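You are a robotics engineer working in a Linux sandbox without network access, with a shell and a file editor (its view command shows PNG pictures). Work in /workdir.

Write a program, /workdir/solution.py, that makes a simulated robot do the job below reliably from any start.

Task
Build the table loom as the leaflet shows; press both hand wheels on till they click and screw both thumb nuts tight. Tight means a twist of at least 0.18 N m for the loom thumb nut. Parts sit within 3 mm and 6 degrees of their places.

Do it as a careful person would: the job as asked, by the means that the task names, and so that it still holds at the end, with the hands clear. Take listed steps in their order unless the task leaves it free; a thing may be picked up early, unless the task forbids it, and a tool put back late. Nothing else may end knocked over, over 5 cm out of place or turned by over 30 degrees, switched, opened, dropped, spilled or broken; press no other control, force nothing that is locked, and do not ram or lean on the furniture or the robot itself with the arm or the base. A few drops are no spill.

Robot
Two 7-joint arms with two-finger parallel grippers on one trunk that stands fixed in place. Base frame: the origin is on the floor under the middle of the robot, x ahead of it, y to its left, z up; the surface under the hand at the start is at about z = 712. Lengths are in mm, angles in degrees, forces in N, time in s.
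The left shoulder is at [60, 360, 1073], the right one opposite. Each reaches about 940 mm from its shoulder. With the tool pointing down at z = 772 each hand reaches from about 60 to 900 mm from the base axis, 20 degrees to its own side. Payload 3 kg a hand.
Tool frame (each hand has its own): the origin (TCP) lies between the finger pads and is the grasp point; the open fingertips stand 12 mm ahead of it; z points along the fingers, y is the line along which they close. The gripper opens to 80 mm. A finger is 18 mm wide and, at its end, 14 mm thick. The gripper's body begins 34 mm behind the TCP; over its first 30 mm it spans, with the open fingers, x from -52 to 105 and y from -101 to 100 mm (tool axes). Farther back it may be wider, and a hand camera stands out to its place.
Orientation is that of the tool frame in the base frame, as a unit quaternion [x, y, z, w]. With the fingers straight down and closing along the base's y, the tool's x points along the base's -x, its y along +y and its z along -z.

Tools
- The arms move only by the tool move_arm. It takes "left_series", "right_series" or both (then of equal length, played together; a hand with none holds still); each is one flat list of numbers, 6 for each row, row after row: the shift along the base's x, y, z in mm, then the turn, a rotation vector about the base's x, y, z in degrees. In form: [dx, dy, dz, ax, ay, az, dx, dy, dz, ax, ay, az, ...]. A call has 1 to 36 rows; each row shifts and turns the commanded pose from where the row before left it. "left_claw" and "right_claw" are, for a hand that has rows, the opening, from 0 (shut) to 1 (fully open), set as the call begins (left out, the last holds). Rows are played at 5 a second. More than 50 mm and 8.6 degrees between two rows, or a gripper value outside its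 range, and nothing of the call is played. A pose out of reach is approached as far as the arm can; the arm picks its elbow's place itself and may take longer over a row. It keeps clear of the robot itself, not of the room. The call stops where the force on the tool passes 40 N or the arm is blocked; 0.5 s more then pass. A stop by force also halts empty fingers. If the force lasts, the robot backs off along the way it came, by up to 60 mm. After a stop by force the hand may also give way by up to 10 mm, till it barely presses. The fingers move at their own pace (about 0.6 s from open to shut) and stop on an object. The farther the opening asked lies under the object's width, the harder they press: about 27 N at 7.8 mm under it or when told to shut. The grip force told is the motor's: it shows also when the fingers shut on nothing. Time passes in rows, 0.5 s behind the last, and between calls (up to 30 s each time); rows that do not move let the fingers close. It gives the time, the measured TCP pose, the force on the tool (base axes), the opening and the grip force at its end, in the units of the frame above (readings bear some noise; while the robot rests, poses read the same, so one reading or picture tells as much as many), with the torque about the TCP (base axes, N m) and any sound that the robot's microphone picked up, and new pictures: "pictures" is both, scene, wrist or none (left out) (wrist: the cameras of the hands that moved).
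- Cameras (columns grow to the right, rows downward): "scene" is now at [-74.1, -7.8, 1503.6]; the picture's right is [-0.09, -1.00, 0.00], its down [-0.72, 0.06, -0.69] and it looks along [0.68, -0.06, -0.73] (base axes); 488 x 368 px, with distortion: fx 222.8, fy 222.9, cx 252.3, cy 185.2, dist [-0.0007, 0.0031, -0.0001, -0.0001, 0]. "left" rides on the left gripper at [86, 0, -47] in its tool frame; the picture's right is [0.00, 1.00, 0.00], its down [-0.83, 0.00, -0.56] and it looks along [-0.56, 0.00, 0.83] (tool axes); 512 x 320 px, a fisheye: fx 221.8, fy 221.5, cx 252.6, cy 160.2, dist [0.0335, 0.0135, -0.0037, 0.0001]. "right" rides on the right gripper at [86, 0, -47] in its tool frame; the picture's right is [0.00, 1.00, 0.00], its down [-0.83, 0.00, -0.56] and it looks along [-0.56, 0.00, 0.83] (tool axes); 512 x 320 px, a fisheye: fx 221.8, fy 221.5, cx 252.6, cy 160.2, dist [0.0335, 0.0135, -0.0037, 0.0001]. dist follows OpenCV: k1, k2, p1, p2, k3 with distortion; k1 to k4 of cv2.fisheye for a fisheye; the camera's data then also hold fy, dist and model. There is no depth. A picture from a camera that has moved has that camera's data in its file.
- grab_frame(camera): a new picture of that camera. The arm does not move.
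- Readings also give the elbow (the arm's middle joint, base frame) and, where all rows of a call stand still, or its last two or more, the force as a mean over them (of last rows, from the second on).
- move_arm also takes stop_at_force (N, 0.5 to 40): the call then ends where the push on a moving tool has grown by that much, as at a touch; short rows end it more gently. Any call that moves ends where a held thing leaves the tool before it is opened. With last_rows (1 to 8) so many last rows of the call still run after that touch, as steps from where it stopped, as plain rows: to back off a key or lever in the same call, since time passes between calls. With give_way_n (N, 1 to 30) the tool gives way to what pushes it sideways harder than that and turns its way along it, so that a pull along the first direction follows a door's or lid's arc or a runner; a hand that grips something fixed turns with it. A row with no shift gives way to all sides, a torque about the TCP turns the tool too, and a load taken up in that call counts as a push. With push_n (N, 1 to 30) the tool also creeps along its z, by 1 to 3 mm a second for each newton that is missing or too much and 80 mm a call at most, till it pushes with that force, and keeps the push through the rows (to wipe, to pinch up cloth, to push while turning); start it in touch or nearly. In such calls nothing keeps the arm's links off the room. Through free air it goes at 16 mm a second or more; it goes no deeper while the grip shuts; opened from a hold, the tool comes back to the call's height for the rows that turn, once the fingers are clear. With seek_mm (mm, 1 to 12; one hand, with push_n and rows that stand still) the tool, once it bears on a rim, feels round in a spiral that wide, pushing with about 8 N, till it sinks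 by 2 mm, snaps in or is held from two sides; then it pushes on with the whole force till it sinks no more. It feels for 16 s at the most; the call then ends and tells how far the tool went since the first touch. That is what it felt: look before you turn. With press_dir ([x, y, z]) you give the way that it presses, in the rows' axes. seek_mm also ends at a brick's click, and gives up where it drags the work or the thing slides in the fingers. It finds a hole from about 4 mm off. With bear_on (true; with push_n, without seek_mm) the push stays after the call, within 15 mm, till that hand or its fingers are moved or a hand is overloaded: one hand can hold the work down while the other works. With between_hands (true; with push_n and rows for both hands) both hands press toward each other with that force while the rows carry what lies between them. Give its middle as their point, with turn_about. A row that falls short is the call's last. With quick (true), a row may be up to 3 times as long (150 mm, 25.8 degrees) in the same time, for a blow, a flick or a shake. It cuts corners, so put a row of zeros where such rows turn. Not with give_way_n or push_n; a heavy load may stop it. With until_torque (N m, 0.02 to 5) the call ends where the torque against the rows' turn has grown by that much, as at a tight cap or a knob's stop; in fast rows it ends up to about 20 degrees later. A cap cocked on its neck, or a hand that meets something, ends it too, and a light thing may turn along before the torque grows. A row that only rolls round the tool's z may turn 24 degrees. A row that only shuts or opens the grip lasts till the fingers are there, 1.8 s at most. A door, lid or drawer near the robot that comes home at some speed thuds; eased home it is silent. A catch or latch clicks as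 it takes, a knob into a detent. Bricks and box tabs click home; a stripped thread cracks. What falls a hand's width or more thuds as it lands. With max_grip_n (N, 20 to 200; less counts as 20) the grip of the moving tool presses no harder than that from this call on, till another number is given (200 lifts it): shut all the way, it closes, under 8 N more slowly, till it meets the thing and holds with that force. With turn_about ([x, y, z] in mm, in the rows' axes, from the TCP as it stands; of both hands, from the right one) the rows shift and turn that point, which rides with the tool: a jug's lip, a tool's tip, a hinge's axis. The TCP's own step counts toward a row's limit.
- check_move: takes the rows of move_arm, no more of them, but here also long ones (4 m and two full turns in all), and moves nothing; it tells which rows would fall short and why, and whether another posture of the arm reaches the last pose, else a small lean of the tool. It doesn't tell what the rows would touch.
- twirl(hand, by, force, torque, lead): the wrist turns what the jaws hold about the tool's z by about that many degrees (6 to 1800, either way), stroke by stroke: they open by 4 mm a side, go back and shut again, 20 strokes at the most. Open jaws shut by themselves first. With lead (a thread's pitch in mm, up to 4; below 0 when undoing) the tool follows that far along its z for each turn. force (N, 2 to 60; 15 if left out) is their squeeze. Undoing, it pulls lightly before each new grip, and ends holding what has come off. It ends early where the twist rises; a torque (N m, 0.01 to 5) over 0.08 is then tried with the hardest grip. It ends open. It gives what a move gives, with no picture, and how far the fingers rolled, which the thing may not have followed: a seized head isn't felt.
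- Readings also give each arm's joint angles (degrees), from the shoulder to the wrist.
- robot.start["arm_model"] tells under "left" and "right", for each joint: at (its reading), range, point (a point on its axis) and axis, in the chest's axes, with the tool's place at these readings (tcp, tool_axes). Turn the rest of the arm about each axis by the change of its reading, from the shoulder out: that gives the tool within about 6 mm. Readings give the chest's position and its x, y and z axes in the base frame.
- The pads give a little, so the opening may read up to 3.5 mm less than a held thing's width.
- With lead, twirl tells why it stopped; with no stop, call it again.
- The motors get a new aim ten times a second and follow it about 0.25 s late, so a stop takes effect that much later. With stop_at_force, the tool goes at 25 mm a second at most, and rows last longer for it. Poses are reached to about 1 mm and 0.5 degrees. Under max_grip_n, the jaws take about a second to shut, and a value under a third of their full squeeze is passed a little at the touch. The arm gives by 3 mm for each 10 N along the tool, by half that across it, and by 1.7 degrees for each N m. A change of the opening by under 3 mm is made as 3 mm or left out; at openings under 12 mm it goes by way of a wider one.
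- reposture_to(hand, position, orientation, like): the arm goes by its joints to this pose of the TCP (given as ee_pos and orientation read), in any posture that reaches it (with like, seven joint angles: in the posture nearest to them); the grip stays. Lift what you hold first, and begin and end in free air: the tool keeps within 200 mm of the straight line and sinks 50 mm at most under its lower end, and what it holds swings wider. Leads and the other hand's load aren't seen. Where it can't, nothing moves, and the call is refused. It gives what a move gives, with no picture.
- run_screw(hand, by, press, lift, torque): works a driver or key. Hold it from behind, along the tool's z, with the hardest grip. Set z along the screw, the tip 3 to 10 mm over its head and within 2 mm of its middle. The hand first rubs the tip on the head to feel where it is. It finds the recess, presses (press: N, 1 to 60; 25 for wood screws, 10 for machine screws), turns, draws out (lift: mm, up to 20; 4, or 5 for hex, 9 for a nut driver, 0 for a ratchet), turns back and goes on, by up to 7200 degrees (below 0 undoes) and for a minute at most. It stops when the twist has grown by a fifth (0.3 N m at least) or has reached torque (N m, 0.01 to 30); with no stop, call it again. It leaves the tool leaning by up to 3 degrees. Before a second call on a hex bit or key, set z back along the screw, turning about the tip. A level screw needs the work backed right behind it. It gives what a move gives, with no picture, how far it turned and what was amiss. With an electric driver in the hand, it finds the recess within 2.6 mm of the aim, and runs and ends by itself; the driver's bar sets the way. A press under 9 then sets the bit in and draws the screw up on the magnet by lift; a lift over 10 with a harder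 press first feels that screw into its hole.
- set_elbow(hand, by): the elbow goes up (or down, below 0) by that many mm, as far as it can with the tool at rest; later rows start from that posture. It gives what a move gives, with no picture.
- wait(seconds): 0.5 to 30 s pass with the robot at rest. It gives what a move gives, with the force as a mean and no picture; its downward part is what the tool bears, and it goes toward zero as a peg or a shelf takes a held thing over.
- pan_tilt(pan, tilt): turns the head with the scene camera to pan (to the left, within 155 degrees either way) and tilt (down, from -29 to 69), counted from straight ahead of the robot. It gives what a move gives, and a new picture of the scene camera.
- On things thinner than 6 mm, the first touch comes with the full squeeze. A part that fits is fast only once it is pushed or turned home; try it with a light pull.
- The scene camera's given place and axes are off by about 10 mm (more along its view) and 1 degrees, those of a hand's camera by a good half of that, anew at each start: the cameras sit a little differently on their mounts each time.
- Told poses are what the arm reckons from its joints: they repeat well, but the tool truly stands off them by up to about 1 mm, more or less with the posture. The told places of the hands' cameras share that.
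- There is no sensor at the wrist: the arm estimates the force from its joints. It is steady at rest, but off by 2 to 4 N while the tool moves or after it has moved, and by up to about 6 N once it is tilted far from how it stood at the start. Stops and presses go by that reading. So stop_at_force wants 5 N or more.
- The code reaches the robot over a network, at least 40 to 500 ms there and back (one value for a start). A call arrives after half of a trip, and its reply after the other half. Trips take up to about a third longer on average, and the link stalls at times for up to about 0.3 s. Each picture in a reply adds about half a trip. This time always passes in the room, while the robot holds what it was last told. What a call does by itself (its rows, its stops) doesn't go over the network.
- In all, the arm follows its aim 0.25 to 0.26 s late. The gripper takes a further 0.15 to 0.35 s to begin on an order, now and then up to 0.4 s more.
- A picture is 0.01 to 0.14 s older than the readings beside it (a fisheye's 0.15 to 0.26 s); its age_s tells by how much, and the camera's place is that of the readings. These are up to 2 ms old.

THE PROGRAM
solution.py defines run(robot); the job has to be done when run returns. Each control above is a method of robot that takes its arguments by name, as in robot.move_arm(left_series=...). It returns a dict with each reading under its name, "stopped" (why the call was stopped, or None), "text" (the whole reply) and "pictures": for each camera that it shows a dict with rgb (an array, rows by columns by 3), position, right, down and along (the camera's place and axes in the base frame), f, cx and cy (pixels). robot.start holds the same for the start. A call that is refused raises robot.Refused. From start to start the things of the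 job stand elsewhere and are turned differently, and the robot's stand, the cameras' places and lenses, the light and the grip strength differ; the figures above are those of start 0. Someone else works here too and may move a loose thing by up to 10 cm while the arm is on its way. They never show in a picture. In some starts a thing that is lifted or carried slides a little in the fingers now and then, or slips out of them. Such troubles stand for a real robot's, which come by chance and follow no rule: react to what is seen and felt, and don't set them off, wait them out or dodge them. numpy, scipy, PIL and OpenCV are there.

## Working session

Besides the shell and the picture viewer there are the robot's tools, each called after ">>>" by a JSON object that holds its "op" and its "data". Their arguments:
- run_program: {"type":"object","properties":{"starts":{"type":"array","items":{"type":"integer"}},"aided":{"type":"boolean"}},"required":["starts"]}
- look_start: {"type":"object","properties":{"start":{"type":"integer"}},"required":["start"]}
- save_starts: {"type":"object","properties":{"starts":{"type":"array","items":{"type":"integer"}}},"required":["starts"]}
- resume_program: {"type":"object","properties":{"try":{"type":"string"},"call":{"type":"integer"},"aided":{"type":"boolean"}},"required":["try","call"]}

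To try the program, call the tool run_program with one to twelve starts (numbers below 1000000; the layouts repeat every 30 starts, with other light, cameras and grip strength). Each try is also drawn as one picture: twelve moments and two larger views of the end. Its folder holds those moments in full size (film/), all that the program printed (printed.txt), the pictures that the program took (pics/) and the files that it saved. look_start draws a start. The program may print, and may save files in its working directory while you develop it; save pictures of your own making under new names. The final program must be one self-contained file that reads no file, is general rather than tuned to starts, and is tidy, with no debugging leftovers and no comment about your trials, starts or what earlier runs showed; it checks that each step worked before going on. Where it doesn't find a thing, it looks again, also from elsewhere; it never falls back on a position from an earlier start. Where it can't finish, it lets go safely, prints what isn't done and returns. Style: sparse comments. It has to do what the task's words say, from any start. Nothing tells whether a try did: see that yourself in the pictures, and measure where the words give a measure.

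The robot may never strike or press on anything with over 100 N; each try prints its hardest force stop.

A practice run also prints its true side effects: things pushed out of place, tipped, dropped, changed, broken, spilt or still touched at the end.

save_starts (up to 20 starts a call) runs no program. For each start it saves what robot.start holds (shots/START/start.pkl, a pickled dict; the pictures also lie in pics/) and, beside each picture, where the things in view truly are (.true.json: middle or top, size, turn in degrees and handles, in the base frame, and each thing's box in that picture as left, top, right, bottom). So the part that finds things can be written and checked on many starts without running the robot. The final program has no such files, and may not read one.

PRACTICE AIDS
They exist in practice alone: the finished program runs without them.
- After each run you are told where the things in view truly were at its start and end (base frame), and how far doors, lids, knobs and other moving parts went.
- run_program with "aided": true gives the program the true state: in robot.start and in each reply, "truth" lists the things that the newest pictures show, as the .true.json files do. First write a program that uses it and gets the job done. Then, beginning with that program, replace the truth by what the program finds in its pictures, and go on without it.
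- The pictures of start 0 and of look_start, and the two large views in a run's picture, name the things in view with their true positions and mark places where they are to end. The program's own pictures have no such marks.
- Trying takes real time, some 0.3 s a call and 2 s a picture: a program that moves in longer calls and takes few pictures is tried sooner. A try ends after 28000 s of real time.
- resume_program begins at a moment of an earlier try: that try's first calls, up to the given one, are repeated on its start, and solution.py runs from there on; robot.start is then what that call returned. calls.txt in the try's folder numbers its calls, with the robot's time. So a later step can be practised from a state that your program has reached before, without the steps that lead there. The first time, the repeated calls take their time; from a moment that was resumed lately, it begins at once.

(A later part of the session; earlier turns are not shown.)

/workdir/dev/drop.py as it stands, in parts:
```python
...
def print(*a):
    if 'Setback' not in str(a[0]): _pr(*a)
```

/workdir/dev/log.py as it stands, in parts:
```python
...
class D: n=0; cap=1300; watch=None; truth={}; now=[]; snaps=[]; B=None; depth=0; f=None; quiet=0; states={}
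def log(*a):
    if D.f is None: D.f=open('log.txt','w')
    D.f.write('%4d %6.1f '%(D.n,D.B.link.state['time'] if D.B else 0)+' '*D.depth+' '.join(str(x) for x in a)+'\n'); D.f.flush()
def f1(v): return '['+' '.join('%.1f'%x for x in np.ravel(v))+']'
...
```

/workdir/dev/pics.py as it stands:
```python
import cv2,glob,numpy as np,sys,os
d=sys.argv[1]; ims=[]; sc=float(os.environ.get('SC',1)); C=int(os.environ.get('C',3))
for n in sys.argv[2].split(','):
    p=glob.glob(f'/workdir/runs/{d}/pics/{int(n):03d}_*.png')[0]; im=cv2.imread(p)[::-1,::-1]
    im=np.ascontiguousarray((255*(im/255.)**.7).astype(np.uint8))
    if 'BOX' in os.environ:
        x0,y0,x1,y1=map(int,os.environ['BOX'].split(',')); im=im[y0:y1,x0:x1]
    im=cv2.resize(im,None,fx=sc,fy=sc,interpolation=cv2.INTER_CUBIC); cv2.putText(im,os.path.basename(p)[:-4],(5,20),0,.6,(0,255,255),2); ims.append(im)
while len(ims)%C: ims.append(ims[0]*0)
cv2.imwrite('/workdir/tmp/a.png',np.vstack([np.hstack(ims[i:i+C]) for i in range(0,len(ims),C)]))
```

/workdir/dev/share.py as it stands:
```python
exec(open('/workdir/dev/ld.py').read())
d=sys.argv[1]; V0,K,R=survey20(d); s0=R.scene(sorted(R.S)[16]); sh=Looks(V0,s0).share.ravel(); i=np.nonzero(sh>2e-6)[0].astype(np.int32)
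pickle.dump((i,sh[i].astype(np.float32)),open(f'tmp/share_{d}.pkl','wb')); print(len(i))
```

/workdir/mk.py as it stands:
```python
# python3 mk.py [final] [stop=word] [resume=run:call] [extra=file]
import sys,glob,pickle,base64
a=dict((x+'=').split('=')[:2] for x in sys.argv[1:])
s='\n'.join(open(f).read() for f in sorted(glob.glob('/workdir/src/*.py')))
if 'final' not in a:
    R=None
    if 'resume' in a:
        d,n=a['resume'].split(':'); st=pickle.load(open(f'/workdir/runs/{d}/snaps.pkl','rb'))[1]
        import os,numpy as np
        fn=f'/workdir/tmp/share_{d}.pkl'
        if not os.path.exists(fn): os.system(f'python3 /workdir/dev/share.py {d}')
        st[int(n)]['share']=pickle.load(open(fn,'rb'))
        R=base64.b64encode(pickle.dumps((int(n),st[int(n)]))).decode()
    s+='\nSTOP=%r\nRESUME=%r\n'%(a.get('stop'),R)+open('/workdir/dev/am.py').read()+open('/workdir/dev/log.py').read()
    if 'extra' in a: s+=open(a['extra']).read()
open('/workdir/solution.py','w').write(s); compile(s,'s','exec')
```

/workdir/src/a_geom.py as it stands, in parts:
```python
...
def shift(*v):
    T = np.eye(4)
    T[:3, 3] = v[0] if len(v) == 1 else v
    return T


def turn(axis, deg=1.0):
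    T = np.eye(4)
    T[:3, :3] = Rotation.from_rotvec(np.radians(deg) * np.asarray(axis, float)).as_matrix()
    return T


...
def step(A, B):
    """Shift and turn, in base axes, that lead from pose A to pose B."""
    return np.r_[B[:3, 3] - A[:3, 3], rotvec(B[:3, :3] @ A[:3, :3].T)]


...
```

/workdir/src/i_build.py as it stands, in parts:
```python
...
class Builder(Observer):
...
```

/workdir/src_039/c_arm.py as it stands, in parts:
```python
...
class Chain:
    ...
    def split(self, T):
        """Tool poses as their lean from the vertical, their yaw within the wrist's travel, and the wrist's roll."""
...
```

View /workdir/runs/041_start216/film.png

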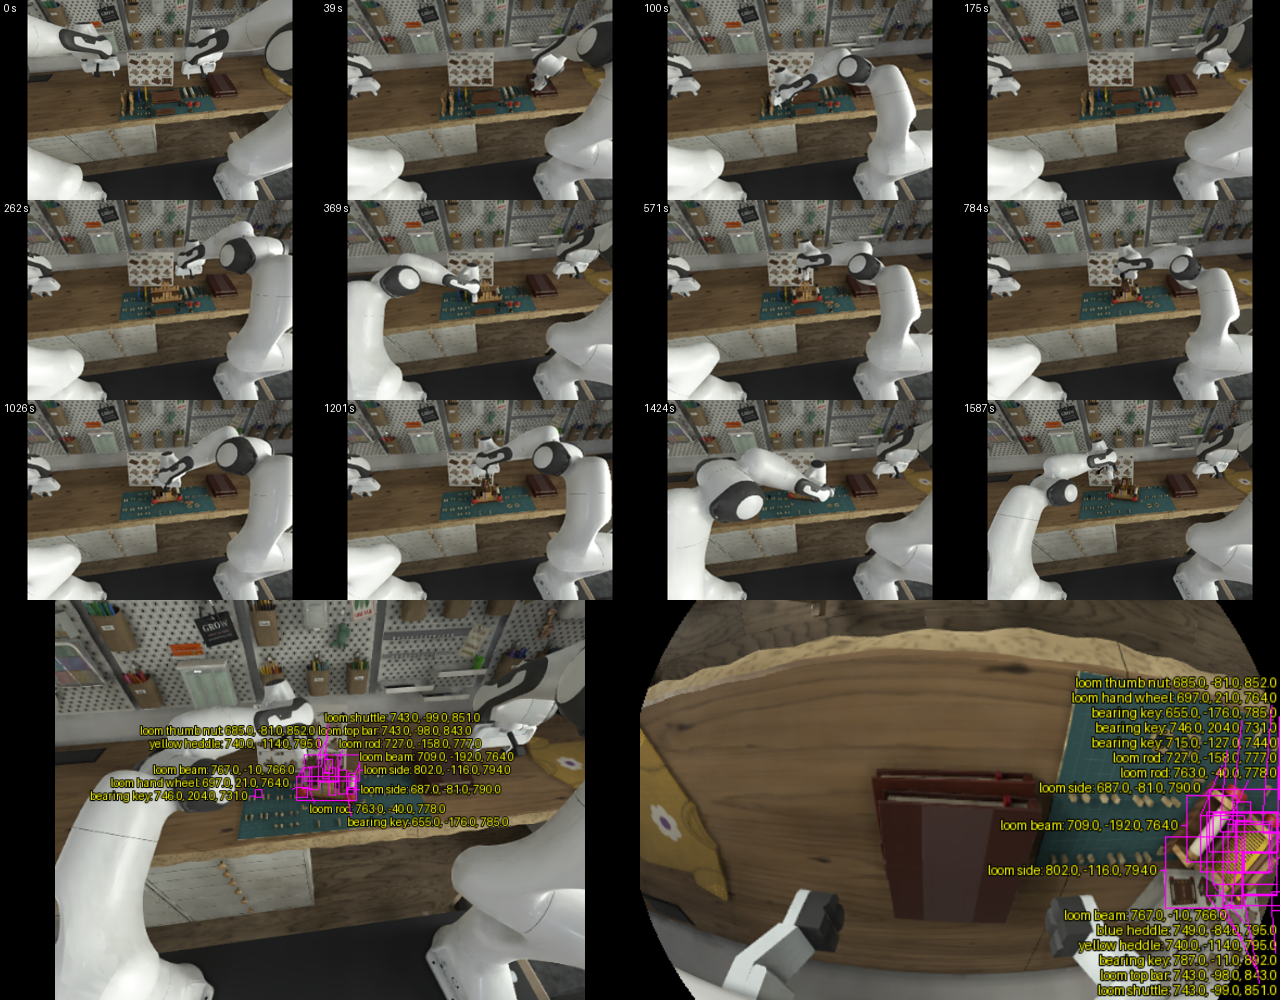

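```bash
cd /workdir && grep " kit \[" runs/041_start216/log.txt | awk '{$2="";print}' | sed 's/-0\.0/0/g' | head -40 | cut -c1-70 | paste - - ; W=170 ./L 041_start216 860 900 | grep -v "track\|shows_seated -> True" | cut -c1-170 | head -50; SC=0.8 C=3 python3 dev/pics.py 039_start216 716,720,724,728,732,736
```

```text
660  kit [714.6 -110.0 732.6] yaw 04 by [714.6 -110.0 732.6]	662  kit [716.3 -110.5 732.7] yaw -0.15 by [1.7 -0.5 0.1]
665  kit [715.7 -110.1 733.1] yaw -0.11 by [-0.5 0.4 0.4]	669  kit [715.6 -111.1 732.8] yaw 03 by [-0.2 -1.0 -0.3]
673  kit [716.1 -110.9 732.4] yaw 06 by [0.6 0.2 -0.3]	677  kit [716.3 -110.4 733.1] yaw -0.17 by [0.2 0.5 0.7]
681  kit [716.2 -110.1 733.3] yaw -0.26 by [-0.1 0.3 0.2]	685  kit [715.5 -110.4 733.2] yaw -0.15 by [-0.7 -0.2 0]
689  kit [716.1 -110.7 733.5] yaw 09 by [0.6 -0.4 0.2]	693  kit [716.0 -111.1 733.7] yaw -0.21 by [-0.2 -0.4 0.2]
697  kit [716.0 -110.9 732.9] yaw -0.18 by [0.0 0.2 -0.8]	701  kit [715.8 -110.2 732.7] yaw -0.10 by [-0.2 0.7 -0.1]
705  kit [717.1 -111.2 733.2] yaw 0.10 by [1.3 -1.0 0.5]	713  kit [720.6 -110.3 733.0] yaw -0.66 by [3.5 0.9 -0.2]
715  kit [721.0 -110.0 732.7] yaw -0.85 by [0.4 0.3 -0.4]	722  kit [721.7 -109.5 732.6] yaw -0.95 by [0.8 0.4 0]
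726  kit [721.7 -110.6 732.7] yaw -1.08 by [0.0 -1.1 0.0]	728  kit [721.8 -111.1 733.0] yaw -1.14 by [0.1 -0.5 0.3]
736  kit [721.3 -110.1 732.9] yaw -0.96 by [-0.5 1.0 -0.1]	738  kit [721.6 -110.4 732.8] yaw -0.90 by [0.3 -0.3 -0.1]
741  kit [721.6 -110.4 733.1] yaw -0.92 by [0.0 0 0.3]	747  kit [721.8 -110.6 732.7] yaw -0.90 by [0.2 -0.2 -0.3]
750  kit [721.6 -110.4 733.1] yaw -0.96 by [-0.1 0.2 0.3]	756  kit [721.5 -110.5 732.7] yaw -0.95 by [-0.1 -0.1 -0.4]
759  kit [721.8 -110.6 732.8] yaw -0.92 by [0.3 -0.1 0.1]	765  kit [722.1 -110.3 732.4] yaw -0.92 by [0.3 0.3 -0.3]
768  kit [721.5 -110.6 732.9] yaw -0.93 by [-0.6 -0.3 0.5]	774  kit [721.7 -110.4 732.7] yaw -0.92 by [0.1 0.2 -0.2]
777  kit [721.3 -110.6 732.8] yaw -0.96 by [-0.3 -0.3 0.1]	783  kit [721.4 -110.4 732.6] yaw -0.98 by [0.1 0.2 -0.2]
786  kit [721.4 -110.4 732.8] yaw -0.96 by [0.0 0.0 0.2]	794  kit [725.1 -110.4 733.0] yaw -1.05 by [3.7 0 0.2]
796  kit [726.0 -110.0 732.7] yaw -1.03 by [0.9 0.4 -0.3]	803  kit [721.0 -109.7 733.5] yaw -0.86 by [-4.9 0.4 0.8]
807  kit [721.4 -110.0 732.6] yaw -0.98 by [0.3 -0.4 -0.9]	811  kit [724.8 -110.1 732.9] yaw -1.04 by [3.4 0 0.3]
819  kit [721.6 -110.3 732.7] yaw -0.91 by [-3.1 -0.2 -0.2]	821  kit [721.6 -110.4 732.6] yaw -0.93 by [0 -0.2 -0.1]
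824  kit [721.8 -110.5 732.8] yaw -0.92 by [0.2 -0.1 0.3]	830  kit [721.8 -110.5 732.9] yaw -0.91 by [0.0 0.0 0.1]
860 gauge key v860 marks 1.11 0.97 1.13 [0.5 0.1 0.1 0 0.4 0]   TRUE err[-0.2 -0.3 0.9] yaw 88.9/89 tilt 0.3/1
861 . l [783.7 -11.7 803.6] F [0.3 -0.9 0.1] w 17.5 touch
861 jiggle left
863 . l [784.4 -11.6 803.6] F [0.3 -1.6 0.8] w 17.5 touch
863 lower -> False miss[1.0 0.4 9.9 0 -0.3 -0.1] !!
864 . l [784.2 -12.0 812.2] F [-0.7 -1.6 -1.3] w 17.5 
866 gauge key v866 marks 1.28 1.07 1.26 [-0.2 0.3 0 0 -0.1 0]   TRUE err[0.4 -1.2 0.5] yaw 89.0/89 tilt 0.7/0
868 . l [783.8 -8.6 803.5] F [-0.3 0.2 1.9] w 17.5 touch
869 gauge key v869 marks 1.09 0.92 1.09 [0.1 0 0 0 0.2 0]   TRUE err[0 -0.9 0.8] yaw 88.9/89 tilt 0.5/0
870 . l [784.1 -8.6 803.5] F [-0.3 -0.3 2.5] w 17.5 touch
870 jiggle left
872 . l [783.5 -8.2 803.5] F [1.1 -1.8 0.9] w 17.5 touch
872 lower -> False miss[0.2 0.1 10.1 0 0 0] !!
873 . l [783.6 -8.1 811.8] F [1.8 -1.7 -1.4] w 17.5 
873 !! TROUBLE the key does not go in
873 set_down left [-170.0 -70.0 -1.0]
873 put left [-170.0 -70.0 -1.0] [0 0 15.0] exact=False
877 gauge key v877 marks 1.52 1.31 1.53 [-0.2 -0.5 0.1 0.1 -0.1 -0.1] MOVED SLID TRUE err[0.9 -1.0 0.7] yaw 148.9/149 tilt 0.6/0
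879 gauge key v879 marks 1.50 1.31 1.51 [0.2 0 0 0 0 0] MOVED SLID TRUE err[0.7 -1.2 1.1] yaw 148.9/149 tilt 0.4/0
881 . l [554.3 -175.5 741.8] F [-0.4 -1.6 -0.5] w 17.5 touch
882 . l [553.9 -176.3 741.7] F [-0.2 -1.9 1.0] w 17.5 touch
882 lower -> True miss[0.8 -0.8 1.0 -0.1 -0.3 0.2]
884 ===== far left key
884 straighten
884 carry key[-170.0 -70.0 -1.0] 
884 inspect key[-170.0 -70.0 -1.0]
890 identify (v886,v890) key[-165.6 -68.8 -0.7] mark 1.59 rival 0.84 up [0 0 1.0]
890 inspect -> key[-165.6 -68.8 -0.7] up[0 0 1.0]TRUE err[-0.1 -0.2 1.1] yaw 148.7/149 tilt 0/0
890 plan -> l c2.0 w18 o34 pick(l15 y-31 m31) put(l14 y-91 m9) hold[1.3 0 9.8] far left key
890 grasp key[-165.6 -68.8 -0.7] move
896 . l [554.3 -176.8 741.9] F [0.2 -1.7 0.9] w 34.2 
898 . l [553.5 -176.5 767.0] F [0.4 -1.7 -0.3] w 17.8 
898 put left [60.0 100.0 51.0] [0 0 19.0]
```

View /workdir/tmp/a.png

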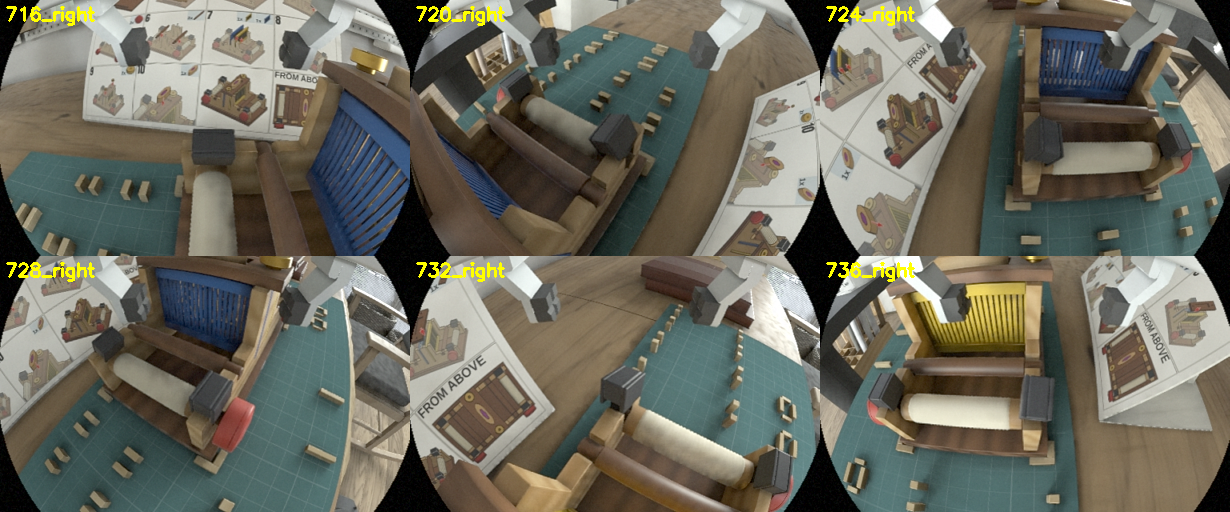

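```bash
cd /workdir && python3 - <<'EOF'
import pickle,numpy as np
S=pickle.load(open('runs/041_start216/snaps.pkl','rb'))[0]
last=None
for s in S:
    o=sorted((t['name'].split()[-1][:4],np.array(t['centre']).astype(int).tolist(),int(t['yaw']),int(t['tilt'])) for t in s['truth'] if 'side' in t['name'] or 'beam' in t['name'] and t['centre'][1]>-100)
    if o!=last and o: print(s['n'],*o)
    last=o
EOF
tail -8 runs/041_start216/log.txt | cut -c1-200; tail -4 runs/041_start216/calls.txt; ls runs/041_start216/pics | grep png | tail -40 | tr '\n' ' '
```

```text
662 ('beam', [710, -10, 762], -90, 90) ('side', [657, -110, 788], -90, 0) ('side', [777, -111, 788], 90, 0)
713 ('beam', [768, -2, 766], -107, 92) ('side', [687, -81, 790], -107, 2) ('side', [801, -116, 794], 73, 2)
747 ('beam', [767, 0, 766], -107, 92) ('side', [687, -81, 790], -107, 2) ('side', [801, -116, 794], 73, 2)
756 ('beam', [768, 0, 766], -107, 92) ('side', [687, -81, 790], -107, 2) ('side', [802, -116, 794], 73, 2)
759 ('beam', [768, -1, 766], -107, 92) ('side', [687, -81, 790], -107, 2) ('side', [802, -116, 794], 73, 2)
765 ('beam', [767, 0, 766], -107, 92) ('side', [687, -81, 790], -107, 2) ('side', [802, -116, 794], 73, 2)
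777 ('beam', [768, -1, 766], -107, 92) ('side', [687, -81, 790], -107, 2) ('side', [802, -116, 794], 73, 2)
783 ('beam', [768, 0, 766], -107, 92) ('side', [687, -81, 790], -107, 2) ('side', [802, -116, 794], 73, 2)
794 ('beam', [768, -1, 766], -107, 92) ('side', [687, -81, 790], -107, 2) ('side', [802, -116, 794], 73, 2)
830 ('beam', [768, 0, 766], -107, 92) ('side', [687, -81, 790], -107, 2) ('side', [802, -116, 794], 73, 2)
839 ('beam', [767, -1, 766], -107, 92) ('side', [687, -81, 790], -107, 2) ('side', [802, -116, 794], 73, 2)
848 ('beam', [768, -1, 766], -107, 92) ('side', [687, -81, 790], -107, 2) ('side', [802, -116, 794], 73, 2)
857 ('beam', [767, -1, 766], -107, 92) ('side', [687, -81, 790], -107, 2) ('side', [802, -116, 794], 73, 2)
866 ('beam', [768, -1, 766], -107, 92) ('side', [687, -81, 790], -107, 2) ('side', [802, -116, 794], 73, 2)
877 ('beam', [767, -1, 766], -107, 92) ('side', [687, -81, 790], -107, 2) ('side', [802, -116, 794], 73, 2)
 890 1566.0  plan -> l c2.0 w18 o34 pick(l15 y-31 m31) put(l14 y-91 m9) hold[1.3 -0.0 9.8] far left key
 890 1566.0  grasp key[-165.6 -68.8 -0.7] move
 894 1577.1   kit [724.6 -110.6 733.2] yaw -1.06 by [2.9 -0.2 0.4]
 894 1577.1   track key (v894) mark 1.61 [-2.8 -0.7 -0.3 0.0 0.2 0.6] TRUE err[0.0 -1.0 1.2] yaw 149.3/149 tilt 0.2/0
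 896 1580.0   . move_arm l [554.3 -176.8 741.9] F [0.2 -1.7 0.9] T 0.15 w 34.2 
 898 1582.8  . move_arm l [553.5 -176.5 767.0] F [0.4 -1.7 -0.3] T 0.18 w 17.8 
 898 1582.8  put left [60.0 100.0 51.0] [0.0 0.0 19.0]
 901 1587.4 END cpu 51
897 1581.2 s move_arm
898 1582.8 s move_arm
899 1584.7 s move_arm
900 1587.4 s move_arm
769_left.png 776_left.png 780_left.png 782_left.png 790_left.png 793_left.png 796_left.png 802_left.png 805_left.png 811_left.png 814_left.png 820_left.png 823_left.png 829_left.png 832_left.png 838_left.png 841_left.png 850_left.png 852_left.png 859_left.png 863_left.png 867_left.png 875_left.png 877_left.png 880_left.png 886_left.png 889_left.png 895_left.png 898_left.png 905_left.png 908_left.png 914_left.png 917_left.png 923_left.png 926_left.png 934_left.png 936_left.png 943_left.png 947_left.png 951_left.png 
```

```bash
cd /workdir && export OMP_NUM_THREADS=1 OPENBLAS_NUM_THREADS=1; grep "=====" runs/040_start215/log.txt | tail -6 | cut -c1-50; W=150 ./L 040_start215 560 600 | grep -v "kit \[" | cut -c1-150 | head -50; cat > dev/hop.py <<'EOF'

# ---- practice only: which call makes keys hop
D.cap=5000
def screw(self,arm,seat,start):
    D.watch=None; D.verbose=False; seen={}; rng=np.random.default_rng(1); T0=time.time()
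    def go(what,*a,**k):
        arm.go(*a,pictures='scene',**k); r=self.link.state; out=[]
        for t in r.get('truth') or []:
            c=np.array(t['centre'])-(715,-110,732); key=(t['name'].replace(' heddle','').split()[-1],c[0]>20,int(c[1]>40)-int(c[1]<-40)); o=seen.setdefault(key,(c,t['tilt']))
            if 'nut' not in key[0] and (np.abs(c-o[0]).max()>1.5 or abs(t['tilt']-o[1])>3): out.append('%s%s t%d'%(key[0],c.astype(int).tolist(),t['tilt'])); seen[key]=c,t['tilt']
        log('HOP' if any('key' in o for o in out) else 'st',what,'w',arm.width,'F',f1(arm.force),'T',arm.torque,'e',f1(step(arm.aim,arm.pose)[:3]),*out)
    for k in range(CYCLES):
        s=1 if k<2 or (k-2)//4%2==0 else -1
        off=shift(*OFFSET(k,rng)); a,b=(0,180)[::s]
        go('return %d %s'%(k,f1(off[:3,3])),off@start@turn(Z,a))
        go('close',arm.aim,opening=0,max_grip_n=20)
        go('stroke%+d'%s,off@start@shift(0,0,s*.5)@turn(Z,b),until_torque=0.5)
        go('open',arm.aim,opening=34)
        if time.time()-T0>LIMIT: break
    arm.go(shift(0,0,35)@arm.aim)
    raise KeyboardInterrupt
Builder.screw=screw
CYCLES=240; LIMIT=2400
def OFFSET(k,rng): return (0,0,0) if k%20<10 else np.r_[rng.choice([-1.5,0,1.5],2),0]
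EOF
```

```text
 478  885.6 ===== bar cpu 89
 496  915.6 ===== far nut cpu 90
 518  952.3 ===== far nut cpu 94
 594 1146.7 ===== near nut cpu 95
 614 1182.1 ===== near nut cpu 98
 689 1375.5 ===== shuttle cpu 99
560 . r [776.5 -110.8 860.2] F [0.9 -1.5 0.4] w 23.8 
561 . r [776.8 -111.1 859.7] F [0.1 -2.2 -0.2] w 23.8 
562 . r [776.8 -111.1 859.7] F [0.2 -1.9 -0.6] w 33.7 
563 . r [776.0 -110.9 859.9] F [0.6 -1.8 -0.6] w 33.7 
564 . r [776.2 -110.8 860.0] F [0.6 -1.9 -0.7] w 23.8 
565 . r [776.8 -111.2 859.5] F [1.5 -2.8 -0.1] w 23.8 
566 . r [776.7 -110.7 860.0] F [-1.0 -1.8 -1.1] w 33.7 
567 . r [776.3 -110.4 859.5] F [0.6 -2.6 -0.5] w 33.7 
568 . r [776.4 -110.5 860.2] F [0.7 -3.4 -0.5] w 23.4 
569 . r [776.4 -110.4 860.2] F [0.7 -1.9 0.1] w 23.4 
570 . r [776.4 -110.3 860.2] F [1.7 -0.5 -0.2] w 23.4 
571 . r [776.5 -110.3 860.1] F [1.2 -1.5 0.6] w 23.4 
572 . r [776.6 -110.2 860.1] F [1.0 -2.3 -1.8] w 23.4 
573 . r [776.6 -110.2 860.1] F [0.8 0.1 0] w 23.4 
574 . r [776.7 -110.3 860.0] F [-0.2 -1.1 -2.2] w 23.4 
575 . r [776.3 -110.3 860.0] F [1.9 -1.1 -1.0] w 23.4 
576 . r [776.2 -110.4 860.0] F [0 -0.7 -1.2] w 23.4 
577 . r [776.5 -110.4 860.0] F [1.3 -1.1 -0.4] w 23.4 
578 . r [776.5 -110.6 859.9] F [1.2 -4.1 0.3] w 23.4 
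579 . r [776.2 -110.7 859.9] F [1.4 -2.6 0.9] w 23.4 
580 . r [776.3 -110.8 859.9] F [0.9 -0.1 -0.5] w 23.4 
581 . r [776.2 -111.0 859.9] F [2.4 -1.5 0.9] w 23.4 
582 . r [776.5 -111.1 859.8] F [0.1 -0.1 0.3] w 23.4 
583 . r [776.6 -111.2 859.8] F [2.0 -2.8 0.7] w 23.4 
584 . r [776.6 -111.2 859.7] F [1.1 -2.6 0.6] w 34.3 
585 . r [776.3 -110.4 860.4] F [0.1 -1.3 -0.6] w 34.3 
586 . r [776.3 -110.5 860.3] F [0.3 -1.5 -0.5] w 23.4 
587 . r [776.2 -110.4 860.3] F [-1.0 -1.7 -0.6] w 23.4 
588 . r [776.4 -110.4 860.3] F [-0.6 -1.3 -0.8] w 23.4 
589 . r [776.7 -110.3 860.3] F [2.0 -2.1 -0.3] w 23.4 
590 . r [776.7 -110.0 860.6] F [2.7 0.7 1.1] w 23.4 
591 . r [776.2 -111.2 859.8] F [-1.0 -0.4 0.1] w 33.7 
591 screw -> True
594 track nut (v594) mark 1.69 [-0.1 0 0.1 -0.4 0 0.1] 
594 track nut (v594) mark 1.69 [0 -0.3 0.6 2.0 -0.2 0.9] 
594 shows_seated -> True
594 turned 2160
594 ===== near nut
594 carry nut[-110.3 -320.5 -7.3] (near nut)
594 inspect nut[-110.3 -320.5 -7.3]
597 track nut (v597) mark 1.64 [0.4 0.2 0.2 0.9 0 0.1] TRUE err[0.2 0.1 1.1] yaw 1.0/90 tilt 0.9/0
599 track nut (v597,v599) mark 1.61 [0.4 0.8 0.1 0.8 1.3 0] TRUE err[0.1 0.2 0.9] yaw 1.1/90 tilt 1.6/0
599 identify (v597,v599) nut[-109.9 -319.7 -7.3] mark 1.61 rival 1.28 up [0 0 1.0]
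599 inspect -> nut[-109.9 -319.7 -7.3] up[0 0 1.0]TRUE err[0.1 0.2 0.8] yaw 0.6/90 tilt 0/0
599 plan -> r c1.3 w24 o40 pick(l0 y0 m48) put(l0 y90 m39) hold[0 0 10.0] near nut
599 grasp nut[-109.9 -319.7 -7.3] move
```

```bash
cd /workdir && export OMP_NUM_THREADS=1 OPENBLAS_NUM_THREADS=1; python3 mk.py resume=040_start215:518 extra=dev/hop.py
```

```text
72138
```

>>> {"op": "resume_program", "data": {"try": "040_start215", "call": 518, "aided": true}}

```text
start 215: the program ran to its end; ended at 1959 s after 317 calls; force stops 0; side effects: none; picture: runs/042_start215/film.png
truly, at the start (base frame, mm): loom side middle [665.0, 235.0, 784.0], turned 0.0 degrees; loom side middle [665.0, 175.0, 784.0], turned 0.0 degrees; loom beam middle [727.0, -284.0, 731.0], turned -90.0 degrees; loom rod middle [735.0, -404.0, 726.0], turned -90.0 degrees; blue heddle middle [740.0, 115.0, 757.0], turned -90.0 degrees; loom beam middle [727.0, -344.0, 731.0], turned -90.0 degrees; loom rod middle [735.0, -454.0, 726.0], turned -90.0 degrees; yellow heddle middle [740.0, 60.0, 757.0], turned -90.0 degrees; bearing key middle [596.0, 284.0, 725.0], turned 0.0 degrees; bearing key middle [501.0, 41.0, 725.0], turned -78.0 degrees; bearing key middle [689.0, 146.0, 731.0], turned -178.0 degrees; bearing key middle [835.0, 35.0, 725.0], turned 106.0 degrees; loom top bar middle [543.0, -80.0, 731.0], turned 0.0 degrees; loom shuttle middle [508.0, -210.0, 726.0], turned 40.0 degrees; loom hand wheel middle [580.0, -284.0, 738.0], turned -90.0 degrees; loom thumb nut middle [605.0, -430.0, 724.0], turned -90.0 degrees
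truly, at the end (base frame, mm): loom side middle [776.0, -108.0, 788.0], turned 90.0 degrees; loom side middle [656.0, -109.0, 788.0], turned 90.0 degrees; loom beam middle [708.0, -9.0, 762.0], turned -89.0 degrees; loom rod middle [717.0, -47.0, 774.0], turned -90.0 degrees; blue heddle middle [716.0, -93.0, 791.0], turned -90.0 degrees; loom beam middle [709.0, -208.0, 762.0], turned -90.0 degrees; loom rod middle [716.0, -170.0, 774.0], turned -90.0 degrees; yellow heddle middle [716.0, -125.0, 791.0], turned -90.0 degrees; bearing key middle [656.0, -9.0, 783.0], turned -90.0 degrees; bearing key middle [656.0, -209.0, 783.0], turned -90.0 degrees; bearing key middle [776.0, -8.0, 783.0], turned 90.0 degrees; bearing key middle [777.0, -208.0, 783.0], turned -90.0 degrees; loom top bar middle [716.0, -108.0, 839.0], turned -90.0 degrees; loom shuttle middle [502.0, -210.0, 725.0], turned 36.0 degrees; loom hand wheel middle [635.0, -10.0, 762.0], turned -89.0 degrees; loom thumb nut middle [605.0, -430.0, 724.0], turned -90.0 degrees
```

```bash
cd /workdir; grep -c " st \| HOP " runs/042_start215/log.txt; grep " HOP " runs/042_start215/log.txt | cut -c1-170; grep " st " runs/042_start215/log.txt | grep "\] [a-z]*\[" | cut -c1-200 | head -20; tail -3 runs/042_start215/log.txt
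```

```text
312
 534  998.8  HOP open w 34.0 F [-1.0 -1.4 -1.3] T 0.01 e [0.1 0.3 -0.1] key[62, -91, 53] t33
 535 1004.0  HOP return 3 [0.0 0.0 0.0] w 34.0 F [-1.4 -1.4 -1.2] T -0.07 e [-0.1 0.1 -0.7] key[62, -99, 51] t0
 560 1084.8  HOP close w 23.8 F [0.2 -2.4 -0.6] T 0.04 e [0.3 -0.1 0.1] key[62, -101, 52] t4
 561 1090.0  HOP stroke-1 w 23.8 F [0.1 -1.1 2.0] T 0.04 e [-0.1 -0.1 0.1] key[62, -103, 56] t21
 577 1141.6  HOP stroke+1 w 23.8 F [0.6 -4.2 0.6] T -0.05 e [0.7 -0.9 -0.1] key[64, -102, 56] t18
 578 1143.5  HOP open w 33.7 F [1.5 -0.5 -0.7] T -0.06 e [0.5 -0.9 -0.2] key[62, -102, 55] t18
 584 1159.8  HOP close w 23.8 F [-0.2 -4.8 -0.3] T 0.0 e [-0.0 0.5 -0.3] key[63, -99, 51] t1
 589 1178.8  HOP stroke-1 w 23.8 F [-0.5 -8.8 2.8] T -0.1 e [1.9 0.1 1.8] side[60, 2, 59] t2 rod[0, 63, 43] t91 blue[1, 17, 61] t2 beam[-6, -99, 32] t92 rod[0, -60, 44] t
 590 1181.2  HOP open w 33.7 F [0.6 -1.9 -0.6] T -0.15 e [1.9 -0.4 1.4] side[61, 1, 56] t0 blue[1, 17, 59] t0 beam[-6, -99, 30] t90 rod[1, -61, 42] t90 yellow[0, -15, 59]
 596 1197.8  HOP close w 23.8 F [0.8 -4.5 -1.0] T 0.03 e [0.7 1.2 -0.8] key[62, 101, 51] t1
 600 1211.2  HOP close w 23.8 F [1.6 0.7 0.5] T -0.11 e [-0.2 0.9 -0.6] key[60, 100, 51] t0
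 604 1226.6  HOP close w 23.8 F [1.2 -2.0 -0.8] T -0.07 e [0.5 1.1 -0.9] key[62, 102, 51] t1
 645 1355.9  HOP stroke-1 w 23.8 F [0.9 -4.9 1.3] T -0.05 e [1.3 0.5 -0.0] key[64, -98, 52] t1
 646 1358.0  HOP open w 33.7 F [0.7 -0.6 -0.7] T -0.09 e [1.0 0.3 -0.0] key[62, -98, 51] t0 bar[1, 2, 107] t0
 649 1370.2  HOP stroke-1 w 23.8 F [-1.0 -1.4 -0.4] T -0.02 e [0.2 1.3 -0.2] rod[2, 63, 42] t90 key[64, -99, 51] t2 bar[4, 1, 107] t0 wheel[-80, 101, 30] t90
 650 1371.4  HOP open w 33.7 F [-0.1 -3.1 -1.3] T -0.08 e [1.0 1.0 -0.1] rod[0, 63, 42] t90 key[62, -99, 51] t0 bar[1, 1, 107] t0
 653 1383.6  HOP stroke-1 w 23.8 F [-1.1 1.9 1.4] T 0.0 e [0.3 2.0 0.2] side[-57, 1, 57] t1 rod[2, 62, 43] t91 blue[3, 17, 60] t0 key[64, 100, 52] t2 key[64, -99, 51] t2 
 654 1385.0  HOP open w 33.7 F [-0.1 -2.9 -1.4] T 0.0 e [0.6 -0.2 -0.8] side[-59, 1, 56] t0 key[62, 100, 51] t0 key[62, -99, 51] t0 bar[2, 1, 107] t0
 660 1401.2  HOP close w 23.8 F [1.9 1.4 -1.1] T -0.06 e [-0.3 0.6 -0.7] side[61, 0, 57] t1 blue[1, 17, 60] t0 key[60, 100, 51] t1 bar[0, 1, 107] t0
 661 1406.6  HOP stroke+1 w 23.8 F [1.5 1.2 -0.9] T 0.04 e [0.1 0.3 0.2] key[62, 100, 53] t1
 662 1407.8  HOP open w 33.7 F [0.5 -0.1 -1.2] T -0.07 e [-0.3 -0.6 -0.2] key[62, 100, 51] t0
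 668 1428.4  HOP close w 23.8 F [1.0 1.1 -1.5] T -0.05 e [-1.1 -0.3 -0.6] key[60, 100, 51] t1
 669 1433.6  HOP stroke+1 w 23.8 F [1.7 1.9 0.2] T 0.02 e [-1.2 1.0 1.0] side[63, 0, 58] t2 key[63, 99, 54] t2 bar[4, 0, 108] t1
 670 1435.7  HOP open w 33.7 F [3.2 -2.3 -0.4] T 0.0 e [-1.0 1.0 1.0] side[62, 0, 56] t0 key[62, 100, 51] t0 bar[1, 0, 107] t0
 673 1447.8  HOP stroke+1 w 23.8 F [0.2 -2.8 -1.4] T -0.05 e [-1.8 -0.5 -0.4] side[60, 0, 57] t1 key[60, 100, 51] t1
 677 1457.1  HOP stroke-1 w 23.8 F [-0.4 3.2 2.1] T -0.01 e [-1.9 1.4 0.1] side[62, 0, 57] t1 key[62, 100, 52] t1
 680 1465.8  HOP close w 23.8 F [0.6 1.6 -0.6] T 0.01 e [-2.7 0.9 0.1] side[60, 0, 57] t1 key[60, 100, 51] t1
 685 1484.7  HOP stroke-1 w 23.8 F [0.6 -3.7 -0.3] T -0.04 e [-2.1 0.1 -0.4] yellow[0, -15, 60] t0 key[60, -99, 51] t1
 702 1536.4  HOP open w 33.7 F [1.3 -1.7 -1.2] T -0.04 e [-2.1 0.9 -0.3] key[62, -98, 51] t0
 725 1608.5  HOP stroke+1 w 23.8 F [1.8 -5.6 1.1] T -0.07 e [-1.6 -0.9 1.3] side[59, 2, 58] t2 blue[-1, 18, 61] t1 key[59, 102, 51] t2 key[59, -98, 53] t2 bar[-2, 2, 108]
 726 1609.7  HOP open w 33.7 F [1.3 -1.0 -1.8] T -0.04 e [-1.9 0.7 -0.0] side[61, 1, 56] t0 blue[0, 17, 59] t0 key[61, 101, 51] t0 key[61, -98, 51] t0 bar[0, 2, 107] t0
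 728 1616.8  HOP close w 23.8 F [2.3 0.8 -1.4] T -0.08 e [-2.1 2.2 -0.4] key[60, -100, 51] t1
 729 1622.0  HOP stroke+1 w 23.8 F [3.9 -3.1 -0.4] T -0.11 e [-2.0 1.0 -0.1] side[59, 1, 57] t2 key[59, 100, 51] t2 bar[-2, 1, 107] t0
 730 1623.3  HOP open w 33.7 F [1.7 -1.2 -0.6] T -0.06 e [-2.3 1.5 -0.1] side[61, 1, 56] t0 key[61, 100, 51] t0 bar[1, 1, 107] t0
 732 1630.1  HOP close w 23.8 F [0.7 -1.5 0.2] T -0.07 e [-1.8 1.9 -0.8] key[62, 107, 54] t22 key[62, -98, 51] t0
 733 1635.4  HOP stroke+1 w 23.8 F [0.1 -5.5 -0.3] T -0.03 e [-0.9 0.5 -0.0] key[60, 101, 51] t1
 737 1649.0  HOP stroke+1 w 23.8 F [2.8 -7.4 2.7] T 0.0 e [-0.8 -0.5 2.4] side[58, 3, 59] t3 side[-61, 1, 57] t1 rod[0, 63, 43] t91 blue[-2, 18, 61] t1 beam[-7, -98, 32] 
 738 1650.7  HOP open w 33.7 F [1.0 -1.4 -1.5] T -0.03 e [-0.7 -0.5 2.1] side[61, 1, 56] t0 side[-59, 1, 56] t0 rod[2, 63, 42] t90 blue[0, 17, 59] t0 beam[-6, -98, 30] t9
 740 1653.5  HOP close w 23.8 F [-0.1 -3.5 -1.0] T 0.01 e [-1.9 1.6 -0.7] side[63, 2, 57] t2 blue[3, 17, 60] t0 yellow[3, -15, 60] t0 key[63, 101, 51] t2 key[64, -98, 51]
 741 1658.8  HOP stroke-1 w 23.8 F [1.9 -8.5 1.9] T 0.02 e [-1.0 -0.4 1.0] side[60, 3, 58] t1 blue[1, 18, 60] t1 beam[-6, -98, 32] t92 yellow[1, -14, 61] t1 key[60, 102, 
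 742 1660.5  HOP open w 33.7 F [1.3 -2.4 -0.6] T 0.0 e [-1.1 -0.4 0.7] side[61, 2, 56] t0 beam[-6, -98, 30] t90 yellow[1, -15, 59] t0 key[61, -98, 51] t0
 744 1667.6  HOP close w 23.8 F [2.2 -3.5 -0.6] T -0.08 e [-1.4 2.0 -0.4] key[62, 101, 51] t1 key[63, -98, 51] t1 bar[2, 2, 107] t0
 745 1672.9  HOP stroke-1 w 23.8 F [1.1 -8.4 2.9] T 0.03 e [-0.3 -0.4 1.5] side[59, 3, 59] t3 beam[-7, 102, 30] t90 rod[0, 64, 43] t91 blue[-1, 18, 61] t1 beam[-7, -98, 3
 746 1674.7  HOP open w 33.7 F [0.1 -1.7 -0.2] T 0.02 e [-0.0 -0.2 1.5] side[61, 2, 56] t0 blue[0, 17, 59] t0 beam[-6, -98, 30] t90 rod[0, -60, 42] t90 yellow[0, -15, 59]
 749 1686.9  HOP stroke-1 w 23.8 F [1.5 -4.3 0.1] T 0.01 e [-0.8 0.9 0.6] side[59, 2, 57] t2 key[59, 102, 51] t2
 750 1688.1  HOP open w 33.7 F [1.1 -1.4 0.2] T 0.04 e [-1.7 2.3 -0.5] side[61, 2, 56] t0 rod[2, 64, 42] t90 key[61, 102, 51] t0
 761 1723.5  HOP stroke+1 w 23.8 F [1.3 -5.5 2.3] T 0.06 e [-1.0 -0.3 0.5] side[59, 2, 58] t2 key[59, 102, 51] t2 key[59, -98, 53] t2 bar[-1, 2, 108] t1
 762 1725.3  HOP open w 33.7 F [0.7 -1.2 0.2] T 0.04 e [-1.1 -0.2 0.5] side[61, 2, 56] t0 key[61, -98, 51] t0 bar[1, 2, 107] t0
 765 1737.5  HOP stroke+1 w 23.8 F [0.3 1.5 -0.8] T -0.04 e [-1.1 0.3 -0.2] rod[2, -61, 42] t90 key[62, 101, 52] t0
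 796 1835.5  HOP close w 23.8 F [1.7 -1.2 -2.2] T 0.0 e [-0.6 -0.1 -0.3] key[60, 101, 51] t0
 809 1878.1  HOP stroke-1 w 23.8 F [0.3 1.2 1.5] T -0.08 e [-0.9 0.9 0.8] side[60, 0, 57] t1 key[61, -100, 51] t1
 816 1899.9  HOP close w 23.8 F [-0.1 -5.0 -1.8] T 0.01 e [-0.7 0.3 0.3] side[62, 2, 57] t0 key[62, -98, 51] t0
 824 1922.6  HOP close w 23.8 F [-0.4 -5.2 -0.8] T -0.05 e [0.1 0.0 -0.6] key[62, 102, 51] t1 bar[3, 2, 107] t0
 832 1949.9  HOP close w 23.8 F [0.4 -3.5 0.2] T 0.04 e [0.1 1.6 -0.3] key[64, -98, 51] t1
 834 1957.5  HOP open w 33.7 F [0.0 -1.9 0.5] T 0.0 e [-0.0 0.9 -0.2] key[62, -98, 51] t0 bar[1, 2, 107] t0
 565 1100.3  st stroke+1 w 23.8 F [0.3 -0.7 0.5] T -0.15 e [0.3 0.3 0.4] side[62, 1, 58] t0
 566 1102.6  st open w 33.7 F [0.9 -0.6 0.8] T -0.05 e [0.4 0.3 -0.0] side[62, 1, 56] t0
 585 1165.0  st stroke-1 w 23.8 F [-0.2 -4.4 -1.8] T -0.07 e [-0.0 0.7 -0.1] bar[2, 1, 107] t0
 593 1193.3  st stroke-1 w 23.8 F [2.0 -4.5 0.3] T 0.03 e [1.5 0.1 0.3] shuttle[-210, -100, -6] t13
 601 1217.6  st stroke+1 w 23.8 F [0.8 -2.4 -0.1] T -0.05 e [0.1 0.7 0.3] side[61, 0, 58] t0
 602 1219.8  st open w 33.7 F [1.6 -2.7 0.1] T -0.03 e [-0.3 0.7 0.2] side[61, 0, 56] t0
 608 1240.5  st close w 23.8 F [1.2 -4.8 -2.1] T 0.05 e [0.7 1.2 -1.1] side[63, 1, 57] t1
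 644 1350.7  st close w 23.8 F [0.9 -5.7 -0.5] T 0.03 e [0.7 -0.2 -0.3] yellow[2, -15, 60] t0 bar[3, 2, 107] t0
 720 1593.7  st close w 23.8 F [1.5 -2.4 -1.5] T 0.05 e [-2.2 0.4 0.1] shuttle[-212, -100, -7] t13
 721 1599.1  st stroke-1 w 23.8 F [0.1 -2.0 0.3] T -0.01 e [-2.1 0.7 -0.0] bar[1, 2, 107] t0
 753 1700.2  st stroke-1 w 23.8 F [0.8 0.1 2.5] T -0.05 e [-2.5 2.8 0.1] bar[2, 2, 107] t0
 834 1957.5  HOP open w 33.7 F [0.0 -1.9 0.5] T 0.0 e [-0.0 0.9 -0.2] key[62, -98, 51] t0 bar[1, 2, 107] t0
 835 1958.6 turned 0
 835 1958.6 END cpu 6
```

```bash
cd /workdir && for r in 039 040 041 042; do for d in runs/${r}_start*; do echo -n "$(basename $d) $(stat -c %y $d/solution.py | cut -c12-19)-$(stat -c %y $d/film.png | cut -c12-19); "; done; echo; done; stat -c '%y %n' runs/039_start21[2-5]/pics/00[04]_left.png runs/040_start2*/pics/00[0-9]_left.png | cut -c12-19,36-; nproc; grep -n "twirl\|24" dev/*.md 2>/dev/null | head
```

```text
039_start212 17:19:25-00:00:00; 039_start213 17:19:25-00:00:00; 039_start214 17:18:57-00:00:00; 039_start215 17:18:57-00:00:00; 039_start216 17:18:57-00:00:00; 039_start217 17:19:08-00:00:00; 039_start218 17:18:58-00:00:00; 039_start219 17:19:11-00:00:00; 039_start220 17:19:25-00:00:00; 039_start221 17:19:22-00:00:00; 039_start222 17:19:11-00:00:00; 039_start223 17:19:11-00:00:00; 
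040_start215 18:42:06-00:00:00; 040_start221 18:42:06-00:00:00; 
041_start216 19:48:04-00:00:00; 
042_start215 20:25:38-00:00:00; 
00:00:00 runs/039_start212/pics/000_left.png
00:00:00 runs/039_start212/pics/004_left.png
00:00:00 runs/039_start213/pics/000_left.png
00:00:00 runs/039_start214/pics/000_left.png
00:00:00 runs/039_start215/pics/000_left.png
00:00:00 runs/040_start215/pics/000_left.png
00:00:00 runs/040_start215/pics/003_left.png
00:00:00 runs/040_start215/pics/006_left.png
00:00:00 runs/040_start215/pics/009_left.png
00:00:00 runs/040_start221/pics/000_left.png
00:00:00 runs/040_start221/pics/004_left.png
00:00:00 runs/040_start221/pics/006_left.png
00:00:00 runs/040_start221/pics/009_left.png
2
```

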